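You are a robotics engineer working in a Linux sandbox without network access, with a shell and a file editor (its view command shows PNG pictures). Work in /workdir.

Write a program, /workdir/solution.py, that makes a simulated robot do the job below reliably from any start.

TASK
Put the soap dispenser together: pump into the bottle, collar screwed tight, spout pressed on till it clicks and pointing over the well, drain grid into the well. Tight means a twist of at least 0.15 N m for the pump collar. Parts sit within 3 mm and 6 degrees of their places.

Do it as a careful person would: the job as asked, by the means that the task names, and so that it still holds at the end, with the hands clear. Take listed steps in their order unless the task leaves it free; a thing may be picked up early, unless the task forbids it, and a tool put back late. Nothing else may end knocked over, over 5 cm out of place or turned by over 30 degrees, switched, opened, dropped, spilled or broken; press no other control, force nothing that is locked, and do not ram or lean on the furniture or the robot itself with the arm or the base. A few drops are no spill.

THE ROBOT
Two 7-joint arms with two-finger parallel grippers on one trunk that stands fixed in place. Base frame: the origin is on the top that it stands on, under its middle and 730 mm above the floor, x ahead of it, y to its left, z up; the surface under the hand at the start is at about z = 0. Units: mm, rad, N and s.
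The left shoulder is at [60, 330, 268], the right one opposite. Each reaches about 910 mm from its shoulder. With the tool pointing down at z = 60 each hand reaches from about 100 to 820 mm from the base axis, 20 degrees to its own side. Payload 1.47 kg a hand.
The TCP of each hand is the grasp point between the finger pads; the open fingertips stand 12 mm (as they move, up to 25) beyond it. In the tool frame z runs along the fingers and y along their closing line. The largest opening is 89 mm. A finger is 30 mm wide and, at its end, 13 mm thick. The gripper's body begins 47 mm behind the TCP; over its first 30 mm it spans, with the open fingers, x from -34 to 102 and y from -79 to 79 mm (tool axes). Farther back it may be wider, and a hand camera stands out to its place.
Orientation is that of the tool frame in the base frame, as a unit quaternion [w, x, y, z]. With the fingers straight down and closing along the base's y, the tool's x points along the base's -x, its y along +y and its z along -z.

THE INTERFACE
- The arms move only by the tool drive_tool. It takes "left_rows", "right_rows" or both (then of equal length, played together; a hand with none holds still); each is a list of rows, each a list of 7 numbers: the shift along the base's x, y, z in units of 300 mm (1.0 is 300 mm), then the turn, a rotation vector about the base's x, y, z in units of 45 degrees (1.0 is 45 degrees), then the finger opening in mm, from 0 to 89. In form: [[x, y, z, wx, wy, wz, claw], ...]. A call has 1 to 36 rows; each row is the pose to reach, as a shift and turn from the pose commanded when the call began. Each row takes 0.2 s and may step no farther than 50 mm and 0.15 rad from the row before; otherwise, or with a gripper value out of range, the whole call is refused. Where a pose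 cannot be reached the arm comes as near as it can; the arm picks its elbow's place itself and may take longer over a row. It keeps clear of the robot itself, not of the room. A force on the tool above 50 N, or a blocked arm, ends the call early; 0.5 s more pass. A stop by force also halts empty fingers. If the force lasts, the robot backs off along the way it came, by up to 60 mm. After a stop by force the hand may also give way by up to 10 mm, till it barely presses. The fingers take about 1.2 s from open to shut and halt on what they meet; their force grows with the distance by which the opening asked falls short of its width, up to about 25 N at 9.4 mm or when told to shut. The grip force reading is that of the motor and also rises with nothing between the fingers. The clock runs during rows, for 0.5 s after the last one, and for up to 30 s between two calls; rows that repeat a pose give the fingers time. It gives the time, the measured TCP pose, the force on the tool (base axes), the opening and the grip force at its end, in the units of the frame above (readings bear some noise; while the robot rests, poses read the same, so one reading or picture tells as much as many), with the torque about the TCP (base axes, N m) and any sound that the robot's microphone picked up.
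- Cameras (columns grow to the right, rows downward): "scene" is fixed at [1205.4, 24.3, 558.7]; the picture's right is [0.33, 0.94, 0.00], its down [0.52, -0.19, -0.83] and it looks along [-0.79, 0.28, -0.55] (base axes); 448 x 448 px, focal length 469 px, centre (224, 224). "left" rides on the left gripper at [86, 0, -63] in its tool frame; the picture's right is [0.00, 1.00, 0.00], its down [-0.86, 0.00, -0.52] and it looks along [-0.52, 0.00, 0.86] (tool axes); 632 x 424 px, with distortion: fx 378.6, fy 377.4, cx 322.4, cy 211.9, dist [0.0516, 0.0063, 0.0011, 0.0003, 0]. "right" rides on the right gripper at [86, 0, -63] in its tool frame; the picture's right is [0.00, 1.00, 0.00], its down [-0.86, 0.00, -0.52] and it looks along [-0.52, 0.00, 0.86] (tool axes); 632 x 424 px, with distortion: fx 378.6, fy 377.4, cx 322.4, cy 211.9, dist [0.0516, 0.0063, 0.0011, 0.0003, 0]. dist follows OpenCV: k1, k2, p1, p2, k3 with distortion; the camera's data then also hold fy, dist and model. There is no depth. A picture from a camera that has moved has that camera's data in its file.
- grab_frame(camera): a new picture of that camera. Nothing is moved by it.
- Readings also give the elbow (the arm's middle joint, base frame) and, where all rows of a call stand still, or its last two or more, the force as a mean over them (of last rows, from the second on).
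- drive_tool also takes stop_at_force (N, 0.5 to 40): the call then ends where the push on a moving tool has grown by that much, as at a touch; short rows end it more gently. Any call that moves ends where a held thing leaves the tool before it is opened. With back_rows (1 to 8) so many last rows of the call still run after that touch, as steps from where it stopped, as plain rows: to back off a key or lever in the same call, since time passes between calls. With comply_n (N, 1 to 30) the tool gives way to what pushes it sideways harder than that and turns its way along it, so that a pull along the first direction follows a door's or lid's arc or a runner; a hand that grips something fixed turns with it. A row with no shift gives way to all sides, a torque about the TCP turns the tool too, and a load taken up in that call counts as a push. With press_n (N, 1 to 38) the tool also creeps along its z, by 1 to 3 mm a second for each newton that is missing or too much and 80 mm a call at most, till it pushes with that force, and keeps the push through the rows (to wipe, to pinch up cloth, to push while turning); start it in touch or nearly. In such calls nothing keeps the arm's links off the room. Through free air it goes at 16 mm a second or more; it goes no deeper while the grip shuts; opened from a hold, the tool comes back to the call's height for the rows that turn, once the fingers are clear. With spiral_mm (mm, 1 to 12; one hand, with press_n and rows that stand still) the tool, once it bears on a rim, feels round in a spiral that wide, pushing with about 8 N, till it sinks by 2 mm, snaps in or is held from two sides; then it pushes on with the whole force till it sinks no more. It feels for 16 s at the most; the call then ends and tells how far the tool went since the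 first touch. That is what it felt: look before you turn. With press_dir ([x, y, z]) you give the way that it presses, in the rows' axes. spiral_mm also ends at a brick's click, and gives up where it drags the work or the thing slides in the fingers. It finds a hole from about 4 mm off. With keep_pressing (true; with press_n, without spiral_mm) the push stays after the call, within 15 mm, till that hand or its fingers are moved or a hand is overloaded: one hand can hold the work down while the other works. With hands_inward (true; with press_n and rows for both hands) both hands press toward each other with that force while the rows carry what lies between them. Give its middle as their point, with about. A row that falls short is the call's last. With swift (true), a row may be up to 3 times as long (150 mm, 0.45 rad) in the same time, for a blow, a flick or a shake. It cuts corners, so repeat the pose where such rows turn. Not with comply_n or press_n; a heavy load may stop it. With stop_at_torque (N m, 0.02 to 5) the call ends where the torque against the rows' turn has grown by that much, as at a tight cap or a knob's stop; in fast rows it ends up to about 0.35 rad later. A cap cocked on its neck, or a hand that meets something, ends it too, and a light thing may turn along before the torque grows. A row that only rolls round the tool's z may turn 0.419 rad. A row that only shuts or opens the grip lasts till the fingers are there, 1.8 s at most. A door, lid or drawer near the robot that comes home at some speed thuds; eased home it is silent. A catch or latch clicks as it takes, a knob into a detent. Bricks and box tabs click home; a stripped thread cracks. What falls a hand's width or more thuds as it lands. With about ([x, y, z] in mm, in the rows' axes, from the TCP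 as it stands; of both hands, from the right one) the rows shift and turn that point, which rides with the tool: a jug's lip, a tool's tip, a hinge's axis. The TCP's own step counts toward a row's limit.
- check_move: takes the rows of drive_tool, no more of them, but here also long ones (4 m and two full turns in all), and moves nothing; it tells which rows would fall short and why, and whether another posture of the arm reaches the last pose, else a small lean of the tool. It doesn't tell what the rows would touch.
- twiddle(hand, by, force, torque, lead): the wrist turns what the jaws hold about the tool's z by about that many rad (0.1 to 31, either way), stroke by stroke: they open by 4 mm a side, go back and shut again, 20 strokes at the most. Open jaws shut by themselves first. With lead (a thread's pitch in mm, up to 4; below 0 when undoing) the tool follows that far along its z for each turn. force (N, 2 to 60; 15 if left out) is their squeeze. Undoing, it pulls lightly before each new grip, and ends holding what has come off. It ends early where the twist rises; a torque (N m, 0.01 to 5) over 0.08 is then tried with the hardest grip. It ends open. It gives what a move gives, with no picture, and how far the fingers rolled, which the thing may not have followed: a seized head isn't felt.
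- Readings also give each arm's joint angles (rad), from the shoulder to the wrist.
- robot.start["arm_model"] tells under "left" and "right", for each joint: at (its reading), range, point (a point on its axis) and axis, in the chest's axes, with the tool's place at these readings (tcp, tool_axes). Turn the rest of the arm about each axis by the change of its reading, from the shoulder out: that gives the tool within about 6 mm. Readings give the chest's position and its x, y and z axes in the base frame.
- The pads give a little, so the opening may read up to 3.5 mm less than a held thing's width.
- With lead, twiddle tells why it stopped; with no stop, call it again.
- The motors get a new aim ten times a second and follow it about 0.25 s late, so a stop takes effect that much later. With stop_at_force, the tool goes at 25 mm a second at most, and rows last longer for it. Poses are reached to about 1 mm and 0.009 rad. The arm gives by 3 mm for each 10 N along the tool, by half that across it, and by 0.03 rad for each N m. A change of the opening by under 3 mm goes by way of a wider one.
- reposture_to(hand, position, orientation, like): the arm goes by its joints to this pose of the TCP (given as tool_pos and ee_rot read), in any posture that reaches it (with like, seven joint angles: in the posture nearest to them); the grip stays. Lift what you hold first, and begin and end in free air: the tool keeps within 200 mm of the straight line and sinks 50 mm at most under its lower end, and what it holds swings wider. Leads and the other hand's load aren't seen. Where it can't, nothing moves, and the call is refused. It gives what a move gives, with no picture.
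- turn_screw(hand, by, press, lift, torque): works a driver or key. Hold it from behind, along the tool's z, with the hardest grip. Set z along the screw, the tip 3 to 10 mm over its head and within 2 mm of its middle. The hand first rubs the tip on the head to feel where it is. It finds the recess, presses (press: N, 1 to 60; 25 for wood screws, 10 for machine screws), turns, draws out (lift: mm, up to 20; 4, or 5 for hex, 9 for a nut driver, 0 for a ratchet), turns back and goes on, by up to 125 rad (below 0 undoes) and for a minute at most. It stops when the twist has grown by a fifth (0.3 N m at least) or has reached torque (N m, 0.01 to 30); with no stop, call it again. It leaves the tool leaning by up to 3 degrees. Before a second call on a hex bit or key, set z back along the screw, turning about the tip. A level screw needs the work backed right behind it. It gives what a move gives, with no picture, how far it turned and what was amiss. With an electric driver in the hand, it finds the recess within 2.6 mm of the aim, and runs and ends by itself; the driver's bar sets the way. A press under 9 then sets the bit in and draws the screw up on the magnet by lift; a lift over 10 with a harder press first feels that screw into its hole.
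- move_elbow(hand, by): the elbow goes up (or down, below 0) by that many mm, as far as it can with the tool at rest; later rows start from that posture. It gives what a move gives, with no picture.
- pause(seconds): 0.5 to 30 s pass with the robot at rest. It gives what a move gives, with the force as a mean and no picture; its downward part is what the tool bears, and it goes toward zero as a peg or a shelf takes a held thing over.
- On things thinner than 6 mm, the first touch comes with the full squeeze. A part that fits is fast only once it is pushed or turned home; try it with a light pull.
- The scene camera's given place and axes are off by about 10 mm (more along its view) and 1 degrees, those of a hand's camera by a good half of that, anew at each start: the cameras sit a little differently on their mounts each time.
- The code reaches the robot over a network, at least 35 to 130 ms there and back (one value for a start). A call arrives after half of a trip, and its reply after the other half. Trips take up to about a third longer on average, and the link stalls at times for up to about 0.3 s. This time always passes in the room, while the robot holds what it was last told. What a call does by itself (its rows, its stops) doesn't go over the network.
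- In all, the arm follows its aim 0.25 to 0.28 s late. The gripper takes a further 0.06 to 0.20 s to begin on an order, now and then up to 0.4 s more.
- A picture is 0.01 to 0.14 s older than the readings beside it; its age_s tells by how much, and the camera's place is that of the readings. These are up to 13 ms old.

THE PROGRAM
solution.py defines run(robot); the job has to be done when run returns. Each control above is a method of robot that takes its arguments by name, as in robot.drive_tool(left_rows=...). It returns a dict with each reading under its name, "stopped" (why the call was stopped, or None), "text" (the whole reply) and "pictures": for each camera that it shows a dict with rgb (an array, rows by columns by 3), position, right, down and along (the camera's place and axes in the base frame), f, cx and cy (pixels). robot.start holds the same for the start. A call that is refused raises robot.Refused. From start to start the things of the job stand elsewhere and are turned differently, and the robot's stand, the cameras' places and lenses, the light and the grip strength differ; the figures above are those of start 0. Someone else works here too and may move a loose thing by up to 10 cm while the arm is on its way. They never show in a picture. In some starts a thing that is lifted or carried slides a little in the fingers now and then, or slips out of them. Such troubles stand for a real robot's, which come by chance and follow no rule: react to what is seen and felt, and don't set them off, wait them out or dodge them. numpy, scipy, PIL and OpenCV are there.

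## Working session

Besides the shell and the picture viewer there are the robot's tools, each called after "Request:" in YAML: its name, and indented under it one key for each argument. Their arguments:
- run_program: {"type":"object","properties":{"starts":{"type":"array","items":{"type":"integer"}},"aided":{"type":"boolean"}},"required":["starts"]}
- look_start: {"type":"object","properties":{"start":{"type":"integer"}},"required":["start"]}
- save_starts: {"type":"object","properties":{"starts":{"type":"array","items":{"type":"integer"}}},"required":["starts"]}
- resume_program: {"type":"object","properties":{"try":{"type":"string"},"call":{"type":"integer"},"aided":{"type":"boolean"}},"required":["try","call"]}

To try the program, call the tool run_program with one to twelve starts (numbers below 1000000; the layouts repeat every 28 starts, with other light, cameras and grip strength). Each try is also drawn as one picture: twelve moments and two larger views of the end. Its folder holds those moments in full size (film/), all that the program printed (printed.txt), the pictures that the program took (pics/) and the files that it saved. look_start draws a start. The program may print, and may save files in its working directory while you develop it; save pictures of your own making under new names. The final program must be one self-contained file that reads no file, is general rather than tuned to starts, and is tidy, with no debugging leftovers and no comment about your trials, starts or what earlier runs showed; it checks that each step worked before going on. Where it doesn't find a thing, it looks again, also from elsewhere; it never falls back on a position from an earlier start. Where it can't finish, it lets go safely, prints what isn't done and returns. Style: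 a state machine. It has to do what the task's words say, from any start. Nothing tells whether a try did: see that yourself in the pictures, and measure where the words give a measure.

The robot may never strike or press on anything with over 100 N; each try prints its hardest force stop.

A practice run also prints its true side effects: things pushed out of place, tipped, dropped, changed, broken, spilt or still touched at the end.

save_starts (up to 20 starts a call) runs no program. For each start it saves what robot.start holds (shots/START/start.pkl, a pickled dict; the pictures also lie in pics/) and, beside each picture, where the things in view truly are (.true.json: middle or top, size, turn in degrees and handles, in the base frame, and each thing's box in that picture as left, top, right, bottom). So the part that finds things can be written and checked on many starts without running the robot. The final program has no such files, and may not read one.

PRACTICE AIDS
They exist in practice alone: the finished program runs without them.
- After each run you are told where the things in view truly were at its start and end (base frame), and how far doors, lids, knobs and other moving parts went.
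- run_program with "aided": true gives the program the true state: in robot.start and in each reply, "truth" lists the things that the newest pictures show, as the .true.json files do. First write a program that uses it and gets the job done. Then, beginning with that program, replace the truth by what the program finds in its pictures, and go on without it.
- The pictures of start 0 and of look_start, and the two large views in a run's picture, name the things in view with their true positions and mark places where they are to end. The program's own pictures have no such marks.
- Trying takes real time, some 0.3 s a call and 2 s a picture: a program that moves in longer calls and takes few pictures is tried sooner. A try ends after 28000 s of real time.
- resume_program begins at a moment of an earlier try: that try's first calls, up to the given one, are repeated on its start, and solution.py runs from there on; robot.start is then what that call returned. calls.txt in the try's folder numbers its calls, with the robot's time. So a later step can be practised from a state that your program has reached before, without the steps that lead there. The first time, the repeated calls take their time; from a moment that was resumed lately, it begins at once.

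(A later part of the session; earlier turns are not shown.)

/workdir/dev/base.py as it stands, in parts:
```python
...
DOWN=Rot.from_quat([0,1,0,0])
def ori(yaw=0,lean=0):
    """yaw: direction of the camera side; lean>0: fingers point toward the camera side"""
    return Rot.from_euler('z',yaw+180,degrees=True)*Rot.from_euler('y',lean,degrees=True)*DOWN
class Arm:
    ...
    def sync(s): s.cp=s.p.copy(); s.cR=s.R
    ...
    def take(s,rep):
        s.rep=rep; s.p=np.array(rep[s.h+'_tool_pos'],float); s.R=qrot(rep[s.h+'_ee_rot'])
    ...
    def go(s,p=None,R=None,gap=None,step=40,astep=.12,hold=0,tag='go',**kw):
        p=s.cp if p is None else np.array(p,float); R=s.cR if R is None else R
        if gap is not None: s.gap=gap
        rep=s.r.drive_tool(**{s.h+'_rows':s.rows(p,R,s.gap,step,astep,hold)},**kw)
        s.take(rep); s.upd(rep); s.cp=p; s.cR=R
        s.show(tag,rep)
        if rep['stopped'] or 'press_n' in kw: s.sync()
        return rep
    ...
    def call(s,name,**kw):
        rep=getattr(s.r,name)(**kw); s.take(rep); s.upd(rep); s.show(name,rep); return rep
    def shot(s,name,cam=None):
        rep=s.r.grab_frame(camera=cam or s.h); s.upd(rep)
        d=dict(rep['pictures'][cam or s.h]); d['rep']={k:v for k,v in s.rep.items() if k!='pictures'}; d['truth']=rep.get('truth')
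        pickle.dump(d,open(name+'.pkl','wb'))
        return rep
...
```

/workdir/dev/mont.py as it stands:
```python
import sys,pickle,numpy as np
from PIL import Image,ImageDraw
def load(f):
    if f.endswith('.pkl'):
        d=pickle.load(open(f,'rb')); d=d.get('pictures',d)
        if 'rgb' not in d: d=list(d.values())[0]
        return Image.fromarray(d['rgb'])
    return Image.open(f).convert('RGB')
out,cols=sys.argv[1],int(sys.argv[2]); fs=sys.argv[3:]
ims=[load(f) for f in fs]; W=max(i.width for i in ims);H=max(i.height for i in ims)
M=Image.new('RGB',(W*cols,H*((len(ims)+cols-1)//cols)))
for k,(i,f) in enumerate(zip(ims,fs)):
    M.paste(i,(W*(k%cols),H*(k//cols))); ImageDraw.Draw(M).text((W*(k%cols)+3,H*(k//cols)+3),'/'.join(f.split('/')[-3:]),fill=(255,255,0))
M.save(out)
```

View /workdir/dev/a.png

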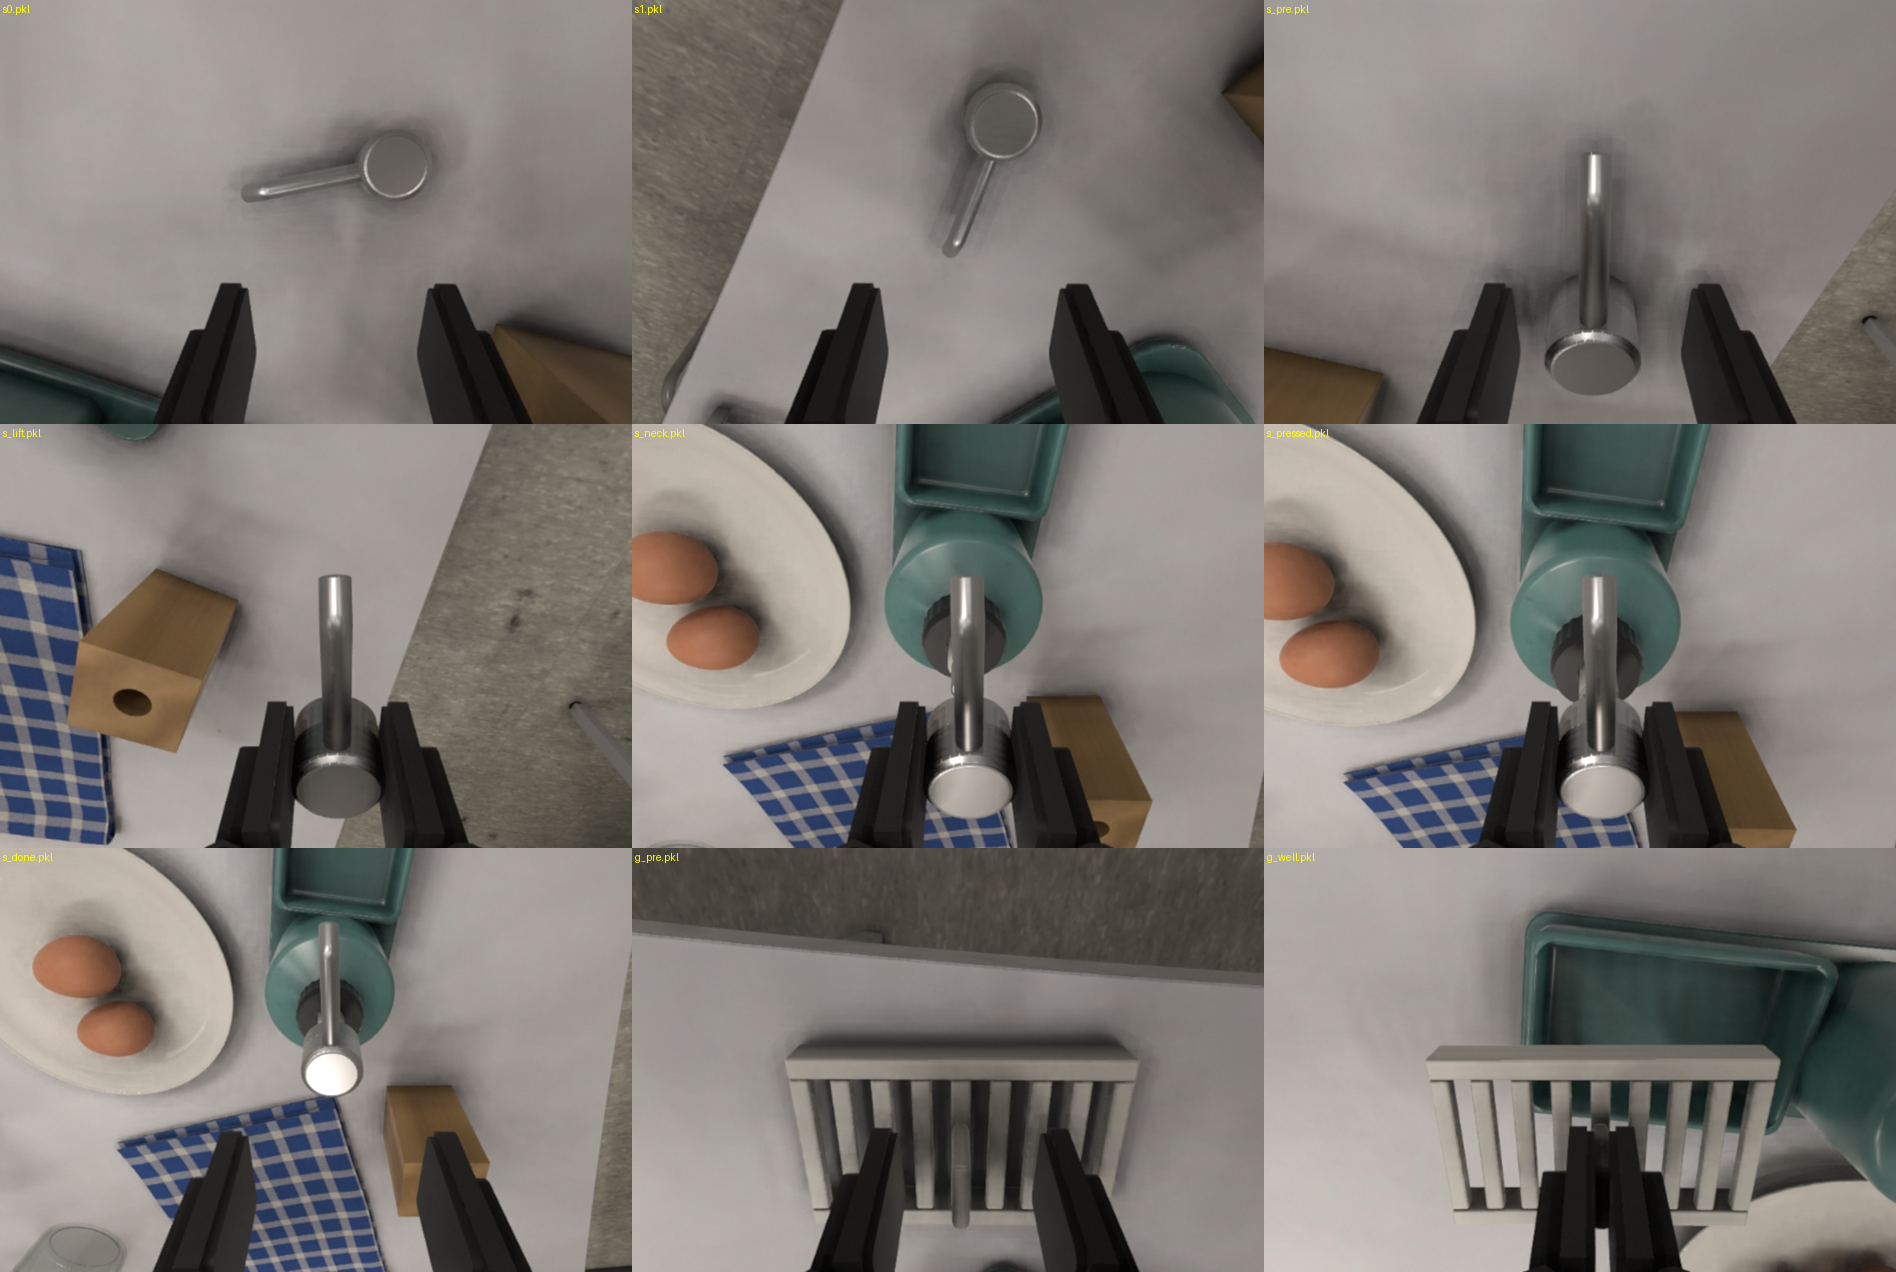

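```bash
cd /workdir; grep -n twiddle runs/007_start4/calls.txt; cat dev/base.py > solution.py; cat >> solution.py <<'E'
def run(robot):
    a=Arm(robot); a.gap=54
    def tr(*ns):
        a.shot('tmp','scene')
        for n in ns: print('   TRUE',n,{k:v for k,v in a.truth[n].items() if k not in('name','size')})
    N=np.array([590.6,273.1,0])
    tr('pump collar','soap dispenser')
    def turn(ang,dz=0,step=.3,hold=0,**kw):
        n=int(np.ceil(abs(ang)/step))
        rows=[[0,0,dz*k/n/300,0,0,-ang*k/n/(np.pi/4),float(a.gap)] for k in range(1,n+1)]
        r=a.call('drive_tool',left_rows=rows+rows[-1:]*hold,**kw); a.sync(); print('     yaw',round(a.R.as_euler('zyx',degrees=True)[0],1))
        return r
    a.gap=54; turn(-5.3)
    a.go(N+[0,0,123],hold=2)
    a.go(gap=0,hold=1)
    r=turn(5.3,-2.5,stop_at_torque=.1,step=.15); tr('pump collar','soap dispenser')
    if not r['stopped']:
        a.go(gap=50); turn(-5.3); a.go(gap=0,hold=1)
        r=turn(4,-1.5,stop_at_torque=.1,step=.15); tr('pump collar','soap dispenser')
    for k in range(10):
        turn(.06,hold=3)
        if k%2: tr('pump collar','soap dispenser')
E
```

```text
62:62 109.4 s twiddle
65:65 138.6 s twiddle
68:68 167.9 s twiddle
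71:71 190.4 s twiddle
```

Request:
resume_program:
  try: "runs/007_start4"
  call: 65
  aided: true

```text
start 4: the program ran to its end; ended at 181 s after 26 calls; force stops 0; side effects: sd collar is still touched; picture: runs/009_start4/film.png
truly, at the start (base frame, mm): soap dispenser middle [605.0, 329.0, 53.0], turned 76.0 degrees; soap pump middle [636.0, 108.0, 73.0], turned 77.0 degrees; drain grid middle [750.0, 424.0, 17.0], turned 95.0 degrees; pump collar middle [649.0, 13.0, 9.0], turned 62.0 degrees; pump spout middle [735.0, 200.0, 12.0], turned 101.0 degrees; tea towel middle [452.0, -20.0, 3.0]; egg middle [418.0, 317.0, 26.0], turned 77.0 degrees; pump holder middle [636.0, 108.0, 48.0], turned 77.0 degrees; egg middle [418.0, 267.0, 26.0], turned 77.0 degrees; side plate middle [420.0, 300.0, 10.0], turned 90.0 degrees; measuring jug middle [200.0, -20.0, 73.0], turned -120.0 degrees; mug middle [170.0, 220.0, 48.0], turned -130.0 degrees; spray bottle middle [470.0, -360.0, 135.0], turned -150.0 degrees
truly, at the end (base frame, mm): soap dispenser middle [606.0, 327.0, 53.0], turned 75.0 degrees; soap pump middle [591.0, 272.0, 82.0], turned 80.0 degrees; drain grid middle [750.0, 424.0, 17.0], turned 95.0 degrees; pump collar middle [591.0, 271.0, 103.0], turned -69.0 degrees; pump spout middle [735.0, 200.0, 12.0], turned 101.0 degrees; pump holder middle [636.0, 108.0, 48.0], turned 77.0 degrees; egg middle [418.0, 267.0, 26.0], turned 77.0 degrees; egg middle [418.0, 317.0, 26.0], turned 77.0 degrees; side plate middle [420.0, 300.0, 10.0], turned 90.0 degrees; spray bottle trigger middle [502.0, -341.0, 225.0], turned to -0.0 degrees (shut 0.0, open 20.0); tea towel middle [452.0, -20.0, 3.0]; spray bottle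 middle [470.0, -360.0, 135.0], turned -150.0 degrees; kitchen scale middle [240.0, -280.0, 9.0], turned -90.0 degrees; measuring jug middle [200.0, -20.0, 73.0], turned -120.0 degrees; mug middle [170.0, 220.0, 48.0], turned -130.0 degrees
truly, parts that move: spray bottle trigger turns from 0 (shut) to 20 (open) degrees: -0 at the start, -0 to -0 on the way, -0 at the end
0, 111.0]}
   TRUE soap dispenser {'centre': [606.0, 328.0, 53.0], 'yaw': 75.0, 'tilt': 0, 'foot_top_z': [0.0, 105.0]}
drive_tool t 169.5 p [591.4 272.1 118.2] err [ 0.1 -0.1  0. ] ang 3.4 F [1.3, -0.8, 0.2] T [-0.02, 0.02, -0.04] gap 35.3 27.3 J [-0.37  0.39  0.53  1.93 -0.25  0.89 -1.73]  
     yaw 115.3
drive_tool t 171.6 p [591.2 272.1 118.1] err [-0.2  0.  -0.1] ang 3.5 F [-0.4, 0.2, 0.5] T [-0.01, -0.02, -0.01] gap 35.3 26.9 J [-0.38  0.39  0.54  1.93 -0.26  0.9  -1.79]  
     yaw 118.8
   TRUE pump collar {'centre': [591.0, 272.0, 103.0], 'yaw': -49.0, 'tilt': 0, 'foot_top_z': [94.0, 111.0]}
   TRUE soap dispenser {'centre': [606.0, 328.0, 53.0], 'yaw': 75.0, 'tilt': 0, 'foot_top_z': [0.0, 105.0]}
drive_tool t 173.7 p [590.5 272.1 118.1] err [-0.7  0.   0. ] ang 3.44 F [-0.7, -0.1, -0.1] T [-0.02, -0.03, 0.05] gap 35.3 26.9 J [-0.39  0.39  0.55  1.93 -0.26  0.9  -1.84]  
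     yaw 122.3
drive_tool t 175.1 p [590.4 272.2 118.4] err [-0.1  0.1  0.3] ang 3.49 F [1.1, 0.6, -0.6] T [0.05, 0.07, -0.03] gap 35.3 27.0 J [-0.39  0.39  0.55  1.93 -0.27  0.9  -1.9 ]  
     yaw 125.7
   TRUE pump collar {'centre': [590.0, 272.0, 103.0], 'yaw': -56.0, 'tilt': 0, 'foot_top_z': [94.0, 112.0]}
   TRUE soap dispenser {'centre': [606.0, 328.0, 53.0], 'yaw': 75.0, 'tilt': 0, 'foot_top_z': [0.0, 106.0]}
drive_tool t 176.4 p [591.4 271.9 118.2] err [ 1.  -0.3 -0.2] ang 3.34 F [-0.4, 0.4, -0.6] T [-0.02, 0.1, -0.02] gap 35.3 26.8 J [-0.4   0.39  0.56  1.93 -0.27  0.89 -1.96]  
     yaw 129.1
drive_tool t 177.8 p [591.  272.3 119. ] err [-0.4  0.4  0.8] ang 3.54 F [0.1, 1.6, -2.0] T [-0.01, -0.07, 0.01] gap 35.3 27.0 J [-0.41  0.39  0.57  1.93 -0.28  0.9  -2.01]  
     yaw 132.6
   TRUE pump collar {'centre': [591.0, 272.0, 104.0], 'yaw': -62.0, 'tilt': 0, 'foot_top_z': [95.0, 112.0]}
   TRUE soap dispenser {'centre': [606.0, 328.0, 53.0], 'yaw': 75.0, 'tilt': 0, 'foot_top_z': [0.0, 106.0]}
drive_tool t 179.2 p [591.3 271.6 118.7] err [ 0.3 -0.7 -0.3] ang 3.49 F [0.9, 0.5, -0.8] T [-0.06, -0.09, 0.0] gap 35.3 27.2 J [-0.42  0.4   0.58  1.93 -0.28  0.89 -2.07]  
     yaw 136.1
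drive_tool t 180.5 p [591.  271.7 118.4] err [-0.3  0.1 -0.3] ang 3.21 F [0.3, 0.7, 0.5] T [-0.02, -0.09, 0.0] gap 35.3 27.5 J [-0.43  0.4   0.59  1.93 -0.29  0.89 -2.12]  
     yaw 139.3
   TRUE pump collar {'centre': [591.0, 271.0, 103.0], 'yaw': -69.0, 'tilt': 0, 'foot_top_z': [95.0, 112.0]}
   TRUE soap dispenser {'centre': [606.0, 327.0, 53.0], 'yaw': 75.0, 'tilt': 0, 'foot_top_z': [0.0, 106.0]}
```

```bash
cd /workdir; head -16 runs/009_start4/printed.txt | cut -c1-260;  tail -3 runs/009_start4/calls.txt
```

```text
   TRUE pump collar {'centre': [591.0, 273.0, 107.0], 'yaw': 135.0, 'tilt': 0, 'foot_top_z': [99.0, 116.0]}
   TRUE soap dispenser {'centre': [605.0, 329.0, 53.0], 'yaw': 75.0, 'tilt': 0, 'foot_top_z': [0.0, 105.0]}
drive_tool t 142.1 p [590.  273.9 130.6] err [-0.8  1.4  0.6] ang 56.0 F [-0.1, -0.8, -0.4] T [0.01, -0.03, 0.02] gap 54.4 0.1 J [ 0.2   0.31 -0.11  1.94  0.05  0.89  2.24]  
     yaw -124.5
go t 143.3 p [590.5 273.6 122.3] err [-0.1  0.5 -0.7] ang 0.41 F [-0.9, 0.2, -0.3] T [-0.02, -0.01, 0.01] gap 53.8 0.0 J [ 0.2   0.33 -0.11  1.94  0.05  0.87  2.23]  
go t 144.8 p [590.3 273.5 122.3] err [-0.3  0.4 -0.7] ang 0.52 F [0.6, -0.2, 0.3] T [-0.02, 0.01, -0.02] gap 35.4 27.0 J [ 0.2   0.33 -0.1   1.94  0.05  0.87  2.23]  
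drive_tool t 152.6 p [590.2 272.  119.8] err [-0.4 -1.1 -3.2] ang 55.65 F [-2.4, -0.5, -0.2] T [-0.04, 0.02, -0.01] gap 34.9 27.0 J [-0.52  0.42  0.7   1.93 -0.34  0.91 -2.8 ]  
     yaw 179.9
   TRUE pump collar {'centre': [591.0, 272.0, 105.0], 'yaw': -167.0, 'tilt': 0, 'foot_top_z': [96.0, 113.0]}
   TRUE soap dispenser {'centre': [606.0, 328.0, 53.0], 'yaw': 75.0, 'tilt': 0, 'foot_top_z': [0.0, 105.0]}
go t 153.8 p [591.4 271.8 120. ] err [ 1.2 -0.2  0.2] ang 0.34 F [-0.2, 0.4, -1.0] T [0.01, 0.02, -0.01] gap 50.0 0.1 J [-0.52  0.42  0.69  1.93 -0.34  0.91 -2.79]  
drive_tool t 157.9 p [591.2 272.3 120.1] err [1.  0.3 0.3] ang 55.65 F [0.7, -0.7, -0.2] T [0.02, 0.0, 0.03] gap 50.0 0.2 J [ 0.18  0.33 -0.08  1.94  0.04  0.86  2.25]  
     yaw -124.5
go t 159.4 p [590.9 271.7 120.3] err [-0.3 -0.6  0.2] ang 0.48 F [-1.5, -1.0, 1.7] T [-0.05, 0.04, 0.03] gap 35.7 27.1 J [ 0.18  0.33 -0.08  1.94  0.04  0.87  2.24]  
drive_tool t 165.4 p [591.5 272.2 118.3] err [ 0.3 -0.1 -1.8] ang 130.26 F [-0.5, 0.3, -0.9] T [-0.01, 0.01, 0.01] gap 35.3 26.9 J [-0.35  0.38  0.5   1.93 -0.24  0.89 -1.57]  
     yaw 105.3
89 179.2 s drive_tool
90 180.5 s drive_tool
91 180.6 s grab_frame
```

```bash
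cd /workdir; cat dev/base.py > solution.py; cat >> solution.py <<'E'
def run(robot):
    a=Arm(robot); a.gap=54
    def tr(*ns):
        a.shot('tmp','scene')
        print('   TRUE',[(a.truth[n]['centre'],a.truth[n]['yaw']) for n in ns])
    N=np.array([590.8,272.3,0])
    def turn(ang,dz=0,step=.3,hold=0,**kw):
        n=int(np.ceil(abs(ang)/step))
        rows=[[0,0,dz*k/n/300,0,0,-ang*k/n/(np.pi/4),float(a.gap)] for k in range(1,n+1)]
        r=robot.drive_tool(left_rows=rows+rows[-1:]*hold,**kw); a.take(r); a.sync()
        print('turn',r['time'],a.p,round(a.R.as_euler('zyx',degrees=True)[0],1),r['left_contact_force'],r['left_ft_torque'],r['left_finger_gap'],r['stopped'],[l for l in r['text'].split('\n') if 'heard' in l or 'mean' in l and 'left' in l])
        return r
    tr('pump collar','soap dispenser')
    for k in range(3):
        a.gap=54; a.go(); turn(a.rep['left_joint angles'][6]-2.3)
        a.go(N+[0,0,120.5],hold=2)
        a.go(gap=0,hold=1)
        r=turn(3.5,-1.,stop_at_torque=.1,step=.1); tr('pump collar','soap dispenser')
        if r['stopped']: break
    for k in range(12):
        turn(.05,hold=3)
        if k%2: tr('pump collar','soap dispenser')
    a.go(gap=50); tr('pump collar','soap dispenser')
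E
```

```text
(no output)
```

Request:
resume_program:
  try: "runs/009_start4"
  call: 78
  aided: true

```text
start 4: the program ran to its end; ended at 197 s after 27 calls; force stops 0; side effects: none; picture: runs/010_start4/film.png
truly, at the start (base frame, mm): soap dispenser middle [605.0, 329.0, 53.0], turned 76.0 degrees; soap pump middle [636.0, 108.0, 73.0], turned 77.0 degrees; drain grid middle [750.0, 424.0, 17.0], turned 95.0 degrees; pump collar middle [649.0, 13.0, 9.0], turned 62.0 degrees; pump spout middle [735.0, 200.0, 12.0], turned 101.0 degrees; tea towel middle [452.0, -20.0, 3.0]; egg middle [418.0, 317.0, 26.0], turned 77.0 degrees; pump holder middle [636.0, 108.0, 48.0], turned 77.0 degrees; egg middle [418.0, 267.0, 26.0], turned 77.0 degrees; side plate middle [420.0, 300.0, 10.0], turned 90.0 degrees; measuring jug middle [200.0, -20.0, 73.0], turned -120.0 degrees; mug middle [170.0, 220.0, 48.0], turned -130.0 degrees; spray bottle middle [470.0, -360.0, 135.0], turned -150.0 degrees
truly, at the end (base frame, mm): soap dispenser middle [629.0, 317.0, 53.0], turned 50.0 degrees; soap pump middle [592.0, 273.0, 81.0], turned 54.0 degrees; drain grid middle [750.0, 424.0, 17.0], turned 95.0 degrees; pump collar middle [592.0, 272.0, 102.0], turned -105.0 degrees; pump spout middle [735.0, 200.0, 12.0], turned 101.0 degrees; pump holder middle [636.0, 108.0, 48.0], turned 77.0 degrees; egg middle [418.0, 267.0, 26.0], turned 77.0 degrees; egg middle [418.0, 317.0, 26.0], turned 77.0 degrees; side plate middle [420.0, 300.0, 10.0], turned 90.0 degrees; spray bottle trigger middle [502.0, -341.0, 225.0], turned to -0.0 degrees (shut 0.0, open 20.0); tea towel middle [452.0, -20.0, 3.0]; spray bottle middle [470.0, -360.0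, 135.0], turned -150.0 degrees; kitchen scale middle [240.0, -280.0, 9.0], turned -90.0 degrees; measuring jug middle [200.0, -20.0, 73.0], turned -120.0 degrees; mug middle [170.0, 220.0, 48.0], turned -130.0 degrees
truly, parts that move: spray bottle trigger turns from 0 (shut) to 20 (open) degrees: -0 at the start, -0 to -0 on the way, -0 at the end
 T [0.0, 0.02, 0.0] gap 35.6 26.8 J [ 0.19  0.33 -0.09  1.94  0.05  0.87  2.09]  
turn 177.4 [591.2 273.4 120.2] -86.8 [-2.0, 1.9, 0.3] [0.0, -0.02, -0.08] 35.5 stopped in row 7 (left hand): the torque grew by the amount asked; the commanded pose is now the measured one []
   TRUE [([591.0, 272.0, 103.0], -75.0), ([606.0, 329.0, 53.0], 75.0)]
turn 178.8 [591.5 273.4 120.3] -84.2 [-1.8, 2.1, 0.3] [0.01, -0.01, 0.23] 35.5 None ['left_mean force: [-1.31, 1.89, -0.31]']
turn 180.1 [592.  273.7 120.3] -81.2 [-1.0, 1.8, -0.2] [0.04, -0.03, 0.22] 35.5 None ['left_mean force: [-1.67, 2.5, 0.02]']
   TRUE [([592.0, 273.0, 103.0], -80.0), ([609.0, 328.0, 53.0], 73.0)]
turn 181.5 [592.2 273.7 120.2] -78.2 [0.1, 3.5, 0.6] [-0.03, -0.03, 0.11] 35.5 None ['left_mean force: [-0.15, 3.42, 0.24]']
turn 182.8 [591.6 272.4 120.1] -75.5 [-2.3, 1.5, -0.7] [0.1, 0.01, 0.15] 35.5 None ['left_mean force: [0.89, 2.87, -0.08]']
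   TRUE [([591.0, 272.0, 102.0], -86.0), ([613.0, 326.0, 53.0], 68.0)]
turn 184.2 [591.  272.8 120.1] -72.8 [0.6, 1.5, 0.2] [-0.1, -0.2, 0.18] 35.5 None ['left_mean force: [0.61, 1.46, 0.57]']
turn 186.3 [590.8 272.9 120.1] -69.5 [-2.6, 1.9, 0.3] [0.13, 0.09, 0.14] 35.5 None ['left_mean force: [-1.19, 1.0, 0.14]']
   TRUE [([590.0, 272.0, 103.0], -91.0), ([616.0, 324.0, 53.0], 64.0)]
turn 187.7 [591.8 273.3 120.2] -67.0 [-2.5, 3.0, -0.1] [0.09, 0.05, 0.26] 35.5 None ['left_mean force: [-1.49, 2.66, -0.02]']
turn 189.1 [591.6 273.  120.2] -64.3 [-0.7, 2.2, -0.7] [0.05, 0.02, 0.22] 35.5 None ['left_mean force: [-0.7, 2.86, 0.33]']
   TRUE [([591.0, 272.0, 103.0], -96.0), ([621.0, 322.0, 53.0], 59.0)]
turn 190.4 [591.9 272.7 120.2] -61.3 [-0.6, 2.2, 0.0] [0.0, 0.06, 0.2] 35.4 None ['left_mean force: [-0.71, 2.84, -0.06]']
turn 191.8 [591.9 273.  120. ] -58.7 [-0.9, 2.1, 1.1] [0.01, -0.08, 0.19] 35.4 None ['left_mean force: [-0.16, 2.1, -0.21]']
   TRUE [([592.0, 273.0, 102.0], -100.0), ([625.0, 320.0, 53.0], 55.0)]
turn 193.2 [592.3 272.6 120.1] -55.5 [0.1, 2.4, -0.2] [0.0, 0.01, 0.24] 35.4 None ['left_mean force: [-0.62, 2.55, -0.02]']
turn 194.5 [591.8 272.3 120.1] -52.6 [0.2, 0.5, 0.9] [-0.03, -0.1, 0.26] 35.4 None ['left_mean force: [-0.51, 1.21, -0.35]']
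   TRUE [([592.0, 272.0, 102.0], -105.0), ([629.0, 317.0, 53.0], 50.0)]
go t 196.4 p [591.7 272.3 119.8] err [-0.1  0.  -0.3] ang 0.51 F [0.9, 0.9, 0.2] T [0.0, -0.07, 0.02] gap 49.5 0.1 J [ 0.06  0.34  0.05  1.93 -0.02  0.88  1.03]  
   TRUE [([592.0, 272.0, 102.0], -105.0), ([629.0, 317.0, 53.0], 50.0)]
```

```bash
cd /workdir; head -14 runs/010_start4/printed.txt | cut -c1-200;  head -8 runs/010_start4/calls.txt; tail -28 runs/010_start4/calls.txt | head -8;  cat dev/base.py > solution.py; cat >> solution.py <<'E'
def run(robot):
    a=Arm(robot); a.gap=54
    def tr(*ns):
        a.shot('tmp','scene')
        print('   TRUE',[(a.truth[n]['centre'],a.truth[n]['yaw']) for n in ns])
    N=np.array([590.8,272.3,0])
    def turn(ang,dz=0,step=.3,hold=0,**kw):
        n=int(np.ceil(abs(ang)/step))
        rows=[[0,0,dz*k/n/300,0,0,-ang*k/n/(np.pi/4),float(a.gap)] for k in range(1,n+1)]
        r=robot.drive_tool(left_rows=rows+rows[-1:]*hold,**kw); a.take(r); a.sync()
        print('turn',r['time'],a.p,round(a.R.as_euler('zyx',degrees=True)[0],1),r['left_contact_force'],r['left_ft_torque'],r['left_finger_gap'],(r['stopped'] or '')[:60],[l for l in r['text'].split('\n') if 'heard' in l or 'mean' in l and 'left' in l])
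        return r
    tr('pump collar','soap dispenser')
    for k in range(3):
        a.gap=54; a.go(); turn(a.rep['left_joint angles'][6]-2.3)
        a.go(N+[0,0,120.5],hold=2)
        a.go(gap=0,hold=1)
        r=turn(3.5,0.,stop_at_torque=.3,step=.1,press_n=12); tr('pump collar','soap dispenser')
        if r['stopped']: break
    for k in range(14):
        turn(.04,hold=4,press_n=12+k*1.5,keep_pressing=True)
        if k%2: tr('pump collar','soap dispenser')
    a.go(gap=50); tr('pump collar','soap dispenser')
E
```

```text
   TRUE [([591.0, 272.0, 103.0], -42.0), ([605.0, 329.0, 53.0], 75.0)]
go t 169.5 p [590.9 272.4 119.1] err [-0.7 -1.   0.9] ang 0.54 F [-0.1, -0.9, -0.3] T [0.0, -0.03, 0.0] gap 53.6 0.1 J [-0.37  0.38  0.52  1.94 -0.24  0.88 -1.68]  
turn 172.8 [590.8 271.9 118.5] -115.9 [-0.5, -0.2, 0.3] [-0.04, 0.0, -0.01] 53.6 None []
go t 174.0 p [591.3 273.1 120.6] err [0.5 0.8 0.1] ang 0.0 F [-0.8, 0.6, -0.3] T [0.0, -0.01, -0.01] gap 53.6 0.0 J [ 0.19  0.33 -0.09  1.94  0.05  0.86  2.09]  
go t 175.5 p [590.8 272.3 120.2] err [ 0.   0.  -0.3] ang 0.16 F [-2.1, -1.4, 1.2] T [0.0, 0.02, 0.0] gap 35.6 26.8 J [ 0.19  0.33 -0.09  1.94  0.05  0.87  2.09]  
turn 177.4 [591.2 273.4 120.2] -86.8 [-2.0, 1.9, 0.3] [0.0, -0.02, -0.08] 35.5 stopped in row 7 (left hand): the torque grew by the amount asked; the commanded pose is now the measured one []
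   TRUE [([591.0, 272.0, 103.0], -75.0), ([606.0, 329.0, 53.0], 75.0)]
turn 178.8 [591.5 273.4 120.3] -84.2 [-1.8, 2.1, 0.3] [0.01, -0.01, 0.23] 35.5 None ['left_mean force: [-1.31, 1.89, -0.31]']
turn 180.1 [592.  273.7 120.3] -81.2 [-1.0, 1.8, -0.2] [0.04, -0.03, 0.22] 35.5 None ['left_mean force: [-1.67, 2.5, 0.02]']
   TRUE [([592.0, 273.0, 103.0], -80.0), ([609.0, 328.0, 53.0], 73.0)]
turn 181.5 [592.2 273.7 120.2] -78.2 [0.1, 3.5, 0.6] [-0.03, -0.03, 0.11] 35.5 None ['left_mean force: [-0.15, 3.42, 0.24]']
turn 182.8 [591.6 272.4 120.1] -75.5 [-2.3, 1.5, -0.7] [0.1, 0.01, 0.15] 35.5 None ['left_mean force: [0.89, 2.87, -0.08]']
   TRUE [([591.0, 272.0, 102.0], -86.0), ([613.0, 326.0, 53.0], 68.0)]
turn 184.2 [591.  272.8 120.1] -72.8 [0.6, 1.5, 0.2] [-0.1, -0.2, 0.18] 35.5 None ['left_mean force: [0.61, 1.46, 0.57]']
1 2.1 s drive_tool
2 5.8 s reposture_to
3 7.7 s drive_tool
4 9.4 s drive_tool
5 11.9 s drive_tool
6 12.6 s drive_tool
7 14.2 s drive_tool
8 16.7 s drive_tool
78 168.2 s drive_tool
79 168.2 s grab_frame
80 169.5 s drive_tool
81 172.8 s drive_tool
82 174.0 s drive_tool
83 175.5 s drive_tool
84 177.4 s drive_tool
85 177.4 s grab_frame
```

Request:
resume_program:
  try: "runs/009_start4"
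  call: 78
  aided: true

```text
start 4: the program ran to its end; ended at 201 s after 30 calls; force stops 0; side effects: sd base is still touched; picture: runs/011_start4/film.png
truly, at the start (base frame, mm): soap dispenser middle [605.0, 329.0, 53.0], turned 76.0 degrees; soap pump middle [636.0, 108.0, 73.0], turned 77.0 degrees; drain grid middle [750.0, 424.0, 17.0], turned 95.0 degrees; pump collar middle [649.0, 13.0, 9.0], turned 62.0 degrees; pump spout middle [735.0, 200.0, 12.0], turned 101.0 degrees; tea towel middle [452.0, -20.0, 3.0]; egg middle [418.0, 317.0, 26.0], turned 77.0 degrees; pump holder middle [636.0, 108.0, 48.0], turned 77.0 degrees; egg middle [418.0, 267.0, 26.0], turned 77.0 degrees; side plate middle [420.0, 300.0, 10.0], turned 90.0 degrees; measuring jug middle [200.0, -20.0, 73.0], turned -120.0 degrees; mug middle [170.0, 220.0, 48.0], turned -130.0 degrees; spray bottle middle [470.0, -360.0, 135.0], turned -150.0 degrees
truly, at the end (base frame, mm): soap dispenser middle [615.0, 329.0, 53.0], turned 70.0 degrees; soap pump middle [595.0, 275.0, 81.0], turned 74.0 degrees; drain grid middle [750.0, 424.0, 17.0], turned 95.0 degrees; pump collar middle [595.0, 275.0, 102.0], turned -84.0 degrees; pump spout middle [735.0, 200.0, 12.0], turned 101.0 degrees; pump holder middle [636.0, 108.0, 48.0], turned 77.0 degrees; egg middle [418.0, 317.0, 26.0], turned 77.0 degrees; side plate middle [420.0, 300.0, 10.0], turned 90.0 degrees; spray bottle trigger middle [502.0, -341.0, 225.0], turned to -0.0 degrees (shut 0.0, open 20.0); tea towel middle [452.0, -20.0, 3.0]; spray bottle middle [470.0, -360.0, 135.0], turned -150.0 degrees; kitchen scale middle [240.0, -280.0, 9.0], turned -90.0 degrees; measuring jug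 middle [200.0, -20.0, 73.0], turned -120.0 degrees; mug middle [170.0, 220.0, 48.0], turned -130.0 degrees
truly, parts that move: spray bottle trigger turns from 0 (shut) to 20 (open) degrees: -0 at the start, -0 to -0 on the way, -0 at the end
05.0, 328.0, 53.0], 75.0)]
turn 179.1 [590.9 272.1 119.8] -78.4 [-8.2, -1.3, 11.7] [-0.04, 0.1, 0.23] 35.7  ['left_mean force: [-8.09, -0.68, 12.28]']
turn 180.6 [590.9 272.2 119.5] -76.2 [-8.3, 0.2, 15.1] [0.08, 0.25, 0.22] 36.1  ['left_mean force: [-8.4, -0.11, 13.36]']
   TRUE [([591.0, 272.0, 103.0], -78.0), ([606.0, 328.0, 53.0], 75.0)]
turn 182.2 [591.3 272.1 118.7] -73.7 [-9.1, 0.0, 15.0] [0.08, 0.26, 0.16] 36.1  ['left_mean force: [-9.12, -0.23, 14.77]']
turn 183.8 [591.5 272.2 117.7] -71.4 [-11.1, -1.2, 17.8] [-0.01, 0.25, 0.05] 36.1  ['left_mean force: [-9.64, -0.5, 16.27]']
   TRUE [([592.0, 272.0, 103.0], -78.0), ([606.0, 328.0, 53.0], 75.0)]
turn 185.3 [591.7 272.3 116.6] -69.0 [-9.5, -0.1, 18.3] [0.01, 0.24, 0.06] 36.1  ['left_mean force: [-9.81, -0.14, 16.91]']
turn 186.9 [591.6 272.5 113.9] -66.4 [-10.3, 1.2, 18.7] [0.03, 0.27, -0.06] 35.7  ['left_mean force: [-10.41, 0.71, 18.04]']
   TRUE [([591.0, 272.0, 103.0], -78.0), ([606.0, 328.0, 53.0], 76.0)]
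turn 188.5 [591.5 272.5 113.2] -64.8 [-12.3, 0.1, 21.7] [0.07, 0.42, 0.14] 35.7  ['left_mean force: [-12.05, 0.16, 21.34]']
turn 190.0 [591.4 272.  113.2] -62.7 [-13.5, -1.2, 22.7] [0.1, 0.39, 0.21] 35.0  ['left_mean force: [-12.99, -0.13, 22.38]']
   TRUE [([591.0, 272.0, 103.0], -78.0), ([606.0, 328.0, 53.0], 76.0)]
turn 191.6 [591.2 271.5 113.2] -60.3 [-13.8, -0.9, 24.3] [0.11, 0.37, 0.37] 35.0  ['left_mean force: [-13.66, -1.31, 24.15]']
turn 193.1 [591.  271.4 113.3] -58.5 [-14.3, -1.3, 26.5] [0.13, 0.53, 0.54] 34.8  ['left_mean force: [-14.41, -1.51, 25.51]']
   TRUE [([591.0, 272.0, 102.0], -78.0), ([606.0, 328.0, 53.0], 76.0)]
turn 194.7 [591.1 271.1 113.4] -56.5 [-15.0, -1.4, 27.0] [0.09, 0.39, 0.68] 34.8  ['left_mean force: [-15.27, -1.38, 26.7]']
turn 196.3 [592.5 272.5 113.4] -53.6 [-16.3, 0.2, 29.7] [0.09, 0.46, 0.38] 34.8  ['left_mean force: [-14.81, 0.87, 28.63]']
   TRUE [([593.0, 273.0, 103.0], -80.0), ([610.0, 329.0, 53.0], 73.0)]
turn 197.8 [593.5 272.9 113.1] -51.4 [-15.4, 2.3, 31.2] [0.12, 0.38, 0.32] 34.8  ['left_mean force: [-14.59, 1.25, 29.86]']
turn 199.4 [594.2 273.6 113.3] -49.5 [-15.1, 2.1, 33.0] [0.22, 0.38, 0.6] 34.8  ['left_mean force: [-14.53, 1.74, 31.84]']
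   TRUE [([595.0, 275.0, 102.0], -84.0), ([615.0, 329.0, 53.0], 70.0)]
go t 200.5 p [594.2 273.  107.2] err [ 0.  -0.6 -6.1] ang 1.17 F [-6.9, 0.3, 20.3] T [0.02, 0.11, 0.26] gap 54.0 7.7 J [ 0.04  0.36  0.07  1.94 -0.03  0.83  0.97]  
   TRUE [([595.0, 275.0, 102.0], -84.0), ([615.0, 329.0, 53.0], 70.0)]
```

```bash
cd /workdir; tail -22 runs/008_start4/calls.txt | head -10;  cat dev/base.py > solution.py; cat >> solution.py <<'E'
def run(robot):
    a=Arm(robot); a.gap=50; b=Arm(robot,'right')
    def tr(*ns):
        a.shot('tmp','scene')
        for n in ns: print('   TRUE',n,{k:v for k,v in a.truth[n].items() if k not in('name','size')})
    a.go([620,200,260],ori(55,0))
    b.go([450,-50,340],ori(235,-45)); b.go(hold=2)
    for g in (89,50,25):
        a.go(gap=g,hold=2); b.rep=a.rep; b.shot('gy%d'%g)
    a.go(R=ori(-35,0),hold=2); b.rep=a.rep; b.shot('gx')
    a.go([620,200,170],hold=2); b.rep=a.rep; b.shot('gx2')
    a.go(R=ori(55,0),hold=2); b.rep=a.rep; b.shot('gy2')
    b.go([380,-200,400],DOWN)
    a.go([620,200,230])
    tr('soap dispenser','drain grid')
    D=a.truth['soap dispenser']
    G=np.array([750,424,0.]); R=ori(95,-15); tip=R.apply([0,0,17.])
    a.go(G+[-50,0,200]-tip,R,gap=50)
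    a.go(G+[0,0,100]-tip,hold=2); a.shot('g_over')
    a.go(G+[0,0,26]-tip,hold=2,step=20); a.go(a.cp+(G-tip-a.p)*[1,1,0],hold=2); a.shot('g_pre')
    a.go(gap=0,hold=2); a.shot('g_grip'); off=a.p-G
    a.go(G+[0,0,90]-tip,step=20,hold=1); a.shot('g_lift'); tr('drain grid')
    y=D['yaw']; u=np.array([np.cos(np.radians(y)),np.sin(np.radians(y)),0])
    W=np.array(D['centre'])*[1,1,0]+38*u; R=ori(y,-15); tip=R.apply([0,0,17.])
    a.go(W+30*u+[0,0,85]-tip,R,hold=2); a.shot('g_well'); tr('drain grid')
    a.go(W+[0,0,75]-tip,R,hold=2); a.go(a.cp+(W-tip-a.p)*[1,1,0],hold=2); a.shot('g_well2'); tr('drain grid')
    a.go(a.cp+[0,0,-55],step=4,stop_at_force=3); a.shot('g_in'); a.shot('g_ins','scene'); tr('drain grid')
    a.go(gap=42,hold=1)
    a.go(a.cp+[0,0,60]+20*u); a.go(a.cp+[0,0,60]+10*u,ori(y,0),hold=2); a.shot('g_done'); tr('drain grid','soap dispenser','pump spout')
E
```

```text
110 247.8 s drive_tool
111 249.1 s drive_tool
112 250.5 s drive_tool
113 250.5 s grab_frame
114 250.6 s grab_frame
115 251.7 s drive_tool
116 253.0 s drive_tool
117 253.1 s grab_frame
118 253.1 s grab_frame
119 255.9 s drive_tool
```

Request:
resume_program:
  try: "runs/008_start4"
  call: 116
  aided: true

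```text
start 4: the program ran to its end; ended at 297 s after 45 calls; force stops 0; side effects: none; picture: runs/012_start4/film.png
truly, at the start (base frame, mm): soap dispenser middle [605.0, 329.0, 53.0], turned 76.0 degrees; soap pump middle [636.0, 108.0, 73.0], turned 77.0 degrees; drain grid middle [750.0, 424.0, 17.0], turned 95.0 degrees; pump collar middle [649.0, 13.0, 9.0], turned 62.0 degrees; pump spout middle [735.0, 200.0, 12.0], turned 101.0 degrees; tea towel middle [452.0, -20.0, 3.0]; egg middle [418.0, 317.0, 26.0], turned 77.0 degrees; pump holder middle [636.0, 108.0, 48.0], turned 77.0 degrees; egg middle [418.0, 267.0, 26.0], turned 77.0 degrees; side plate middle [420.0, 300.0, 10.0], turned 90.0 degrees; measuring jug middle [200.0, -20.0, 73.0], turned -120.0 degrees; mug middle [170.0, 220.0, 48.0], turned -130.0 degrees; spray bottle middle [470.0, -360.0, 135.0], turned -150.0 degrees
truly, at the end (base frame, mm): soap dispenser middle [611.0, 327.0, 53.0], turned 69.0 degrees; soap pump middle [591.0, 273.0, 81.0], turned 73.0 degrees; drain grid middle [626.0, 364.0, 25.0], turned 69.0 degrees; pump collar middle [590.0, 273.0, 102.0], turned -89.0 degrees; pump spout middle [594.0, 296.0, 150.0], turned 82.0 degrees; spray bottle trigger middle [502.0, -341.0, 225.0], turned to -0.0 degrees (shut 0.0, open 20.0); egg middle [418.0, 317.0, 26.0], turned 77.0 degrees; side plate middle [420.0, 300.0, 10.0], turned 90.0 degrees; egg middle [418.0, 267.0, 26.0], turned 77.0 degrees; pump holder middle [636.0, 108.0, 48.0], turned 77.0 degrees; spray bottle middle [470.0, -360.0, 135.0], turned -150.0 degrees; measuring jug middle [200.0, -20.0, 73.0], turned -120.0 degrees; kitchen scale middle [240.0, -280.0, 9.0],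 turned -90.0 degrees; tea towel middle [452.0, -20.0, 3.0]
truly, parts that move: spray bottle trigger turns from 0 (shut) to 20 (open) degrees: -0 at the start, -0 to -0 on the way, -0 at the end
0.1, 0.0] T [-0.01, 0.0, -0.01] gap 22.2 26.6 J [-0.18  1.09 -0.09  0.9   0.37  1.21  1.3 ]  
go t 285.5 p [748.2 429.4 106.3] err [-1.42  1.02 -0.12] ang 0.26 F [-0.3, -1.0, -0.5] T [-0.02, -0.01, 0.0] gap 22.2 26.7 J [-0.18  1.02 -0.1   0.86  0.35  1.33  1.33]  
   TRUE drain grid {'centre': [749.0, 425.0, 78.0], 'yaw': 95.0, 'tilt': 1, 'foot_top_z': [60.0, 96.0]}
go t 287.3 p [634.8 393.6 102.3] err [-2.15 -0.99  0.88] ang 0.44 F [-0.4, 0.0, 0.1] T [-0.01, 0.01, -0.02] gap 22.2 26.6 J [-0.15  0.61 -0.05  1.55  0.28  1.15  0.87]  
   TRUE drain grid {'centre': [633.0, 390.0, 71.0], 'yaw': 69.0, 'tilt': 0, 'foot_top_z': [54.0, 89.0]}
go t 288.6 p [624.1 366.   91.2] err [-2.09 -0.58 -0.22] ang 0.3 F [0.3, 0.6, -0.3] T [-0.03, -0.01, -0.06] gap 22.2 26.9 J [-0.11  0.57 -0.04  1.65  0.28  1.08  0.9 ]  
go t 289.7 p [626.5 366.   90.9] err [-1.79 -1.17 -0.52] ang 0.3 F [1.1, -0.6, -0.3] T [-0.01, 0.02, 0.0] gap 22.2 27.1 J [-0.11  0.58 -0.04  1.64  0.28  1.08  0.9 ]  
   TRUE drain grid {'centre': [625.0, 362.0, 60.0], 'yaw': 69.0, 'tilt': 0, 'foot_top_z': [43.0, 77.0]}
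go t 292.6 p [627.9 367.4  55.9] err [-0.39  0.23 19.48] ang 0.43 F [-0.3, 0.5, -0.2] T [-0.02, -0.01, 0.02] gap 22.2 26.8 J [-0.14  0.64 -0.01  1.65  0.28  1.01  0.89] stopped in row 11 (left hand): the force on the tool changed by as much as was asked; the commanded pose now lies on the row's line, as far along as the tool got ["stopped in row 11 (left hand): the force on the tool changed by as much as was asked; the commanded pose now lies on the row's line, as far along as the tool got"]
   TRUE drain grid {'centre': [626.0, 364.0, 25.0], 'yaw': 69.0, 'tilt': 0, 'foot_top_z': [8.0, 42.0]}
go t 294.1 p [627.1 366.8  56.2] err [-0.8 -0.6  0.3] ang 0.0 F [0.3, -0.1, -0.5] T [0.01, 0.01, -0.01] gap 41.9 0.0 J [-0.14  0.63 -0.01  1.65  0.28  1.01  0.89]  
go t 295.2 p [635.1 385.4 117.2] err [ 0.03 -0.67  1.3 ] ang 0.19 F [0.0, 0.0, 0.2] T [0.0, 0.02, 0.0] gap 41.9 0.0 J [-0.16  0.58 -0.02  1.55  0.26  1.17  0.9 ]  
go t 296.7 p [637.4 396.3 176.2] err [-1.25  0.89  0.3 ] ang 0.25 F [0.4, -0.3, 1.2] T [-0.01, -0.04, 0.0] gap 41.9 0.1 J [-0.03  0.41 -0.1   1.65  0.05  1.08  1.06]  
   TRUE drain grid {'centre': [626.0, 364.0, 25.0], 'yaw': 69.0, 'tilt': 0, 'foot_top_z': [8.0, 42.0]}
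   TRUE soap dispenser {'centre': [611.0, 327.0, 53.0], 'yaw': 69.0, 'tilt': 0, 'foot_top_z': [0.0, 105.0]}
   TRUE pump spout {'centre': [594.0, 296.0, 150.0], 'yaw': 82.0, 'tilt': 0, 'foot_top_z': [138.0, 162.0]}
```

```bash
cd /workdir/runs/012_start4; python3 - <<'E'
import pickle,glob
for n in ['gy89','gy50','gx','gx2','gy2','g_over','g_pre','g_lift','g_well','g_well2','g_in','g_ins','g_done']:
    d=pickle.load(open(n+'.pkl','rb')); print(n,[(t['centre'],t['yaw']) for t in d['truth'] if t['name']=='pump spout'])
E
python3 ../../dev/mont.py ../../dev/a.png 3 gy89.pkl gy25.pkl gx.pkl gx2.pkl gy2.pkl g_pre.pkl g_well2.pkl g_ins.pkl g_done.pkl
```

```text
gy89 [([594.0, 296.0, 150.0], 82.0)]
gy50 [([594.0, 296.0, 150.0], 82.0)]
gx [([594.0, 296.0, 150.0], 82.0)]
gx2 [([594.0, 296.0, 150.0], 82.0)]
gy2 [([594.0, 296.0, 150.0], 82.0)]
g_over [([594.0, 296.0, 150.0], 82.0)]
g_pre [([594.0, 296.0, 150.0], 82.0)]
g_lift [([594.0, 296.0, 150.0], 82.0)]
g_well [([594.0, 296.0, 150.0], 82.0)]
g_well2 [([594.0, 296.0, 150.0], 82.0)]
g_in [([594.0, 296.0, 150.0], 82.0)]
g_ins [([594.0, 296.0, 150.0], 82.0)]
g_done [([594.0, 296.0, 150.0], 82.0)]
```

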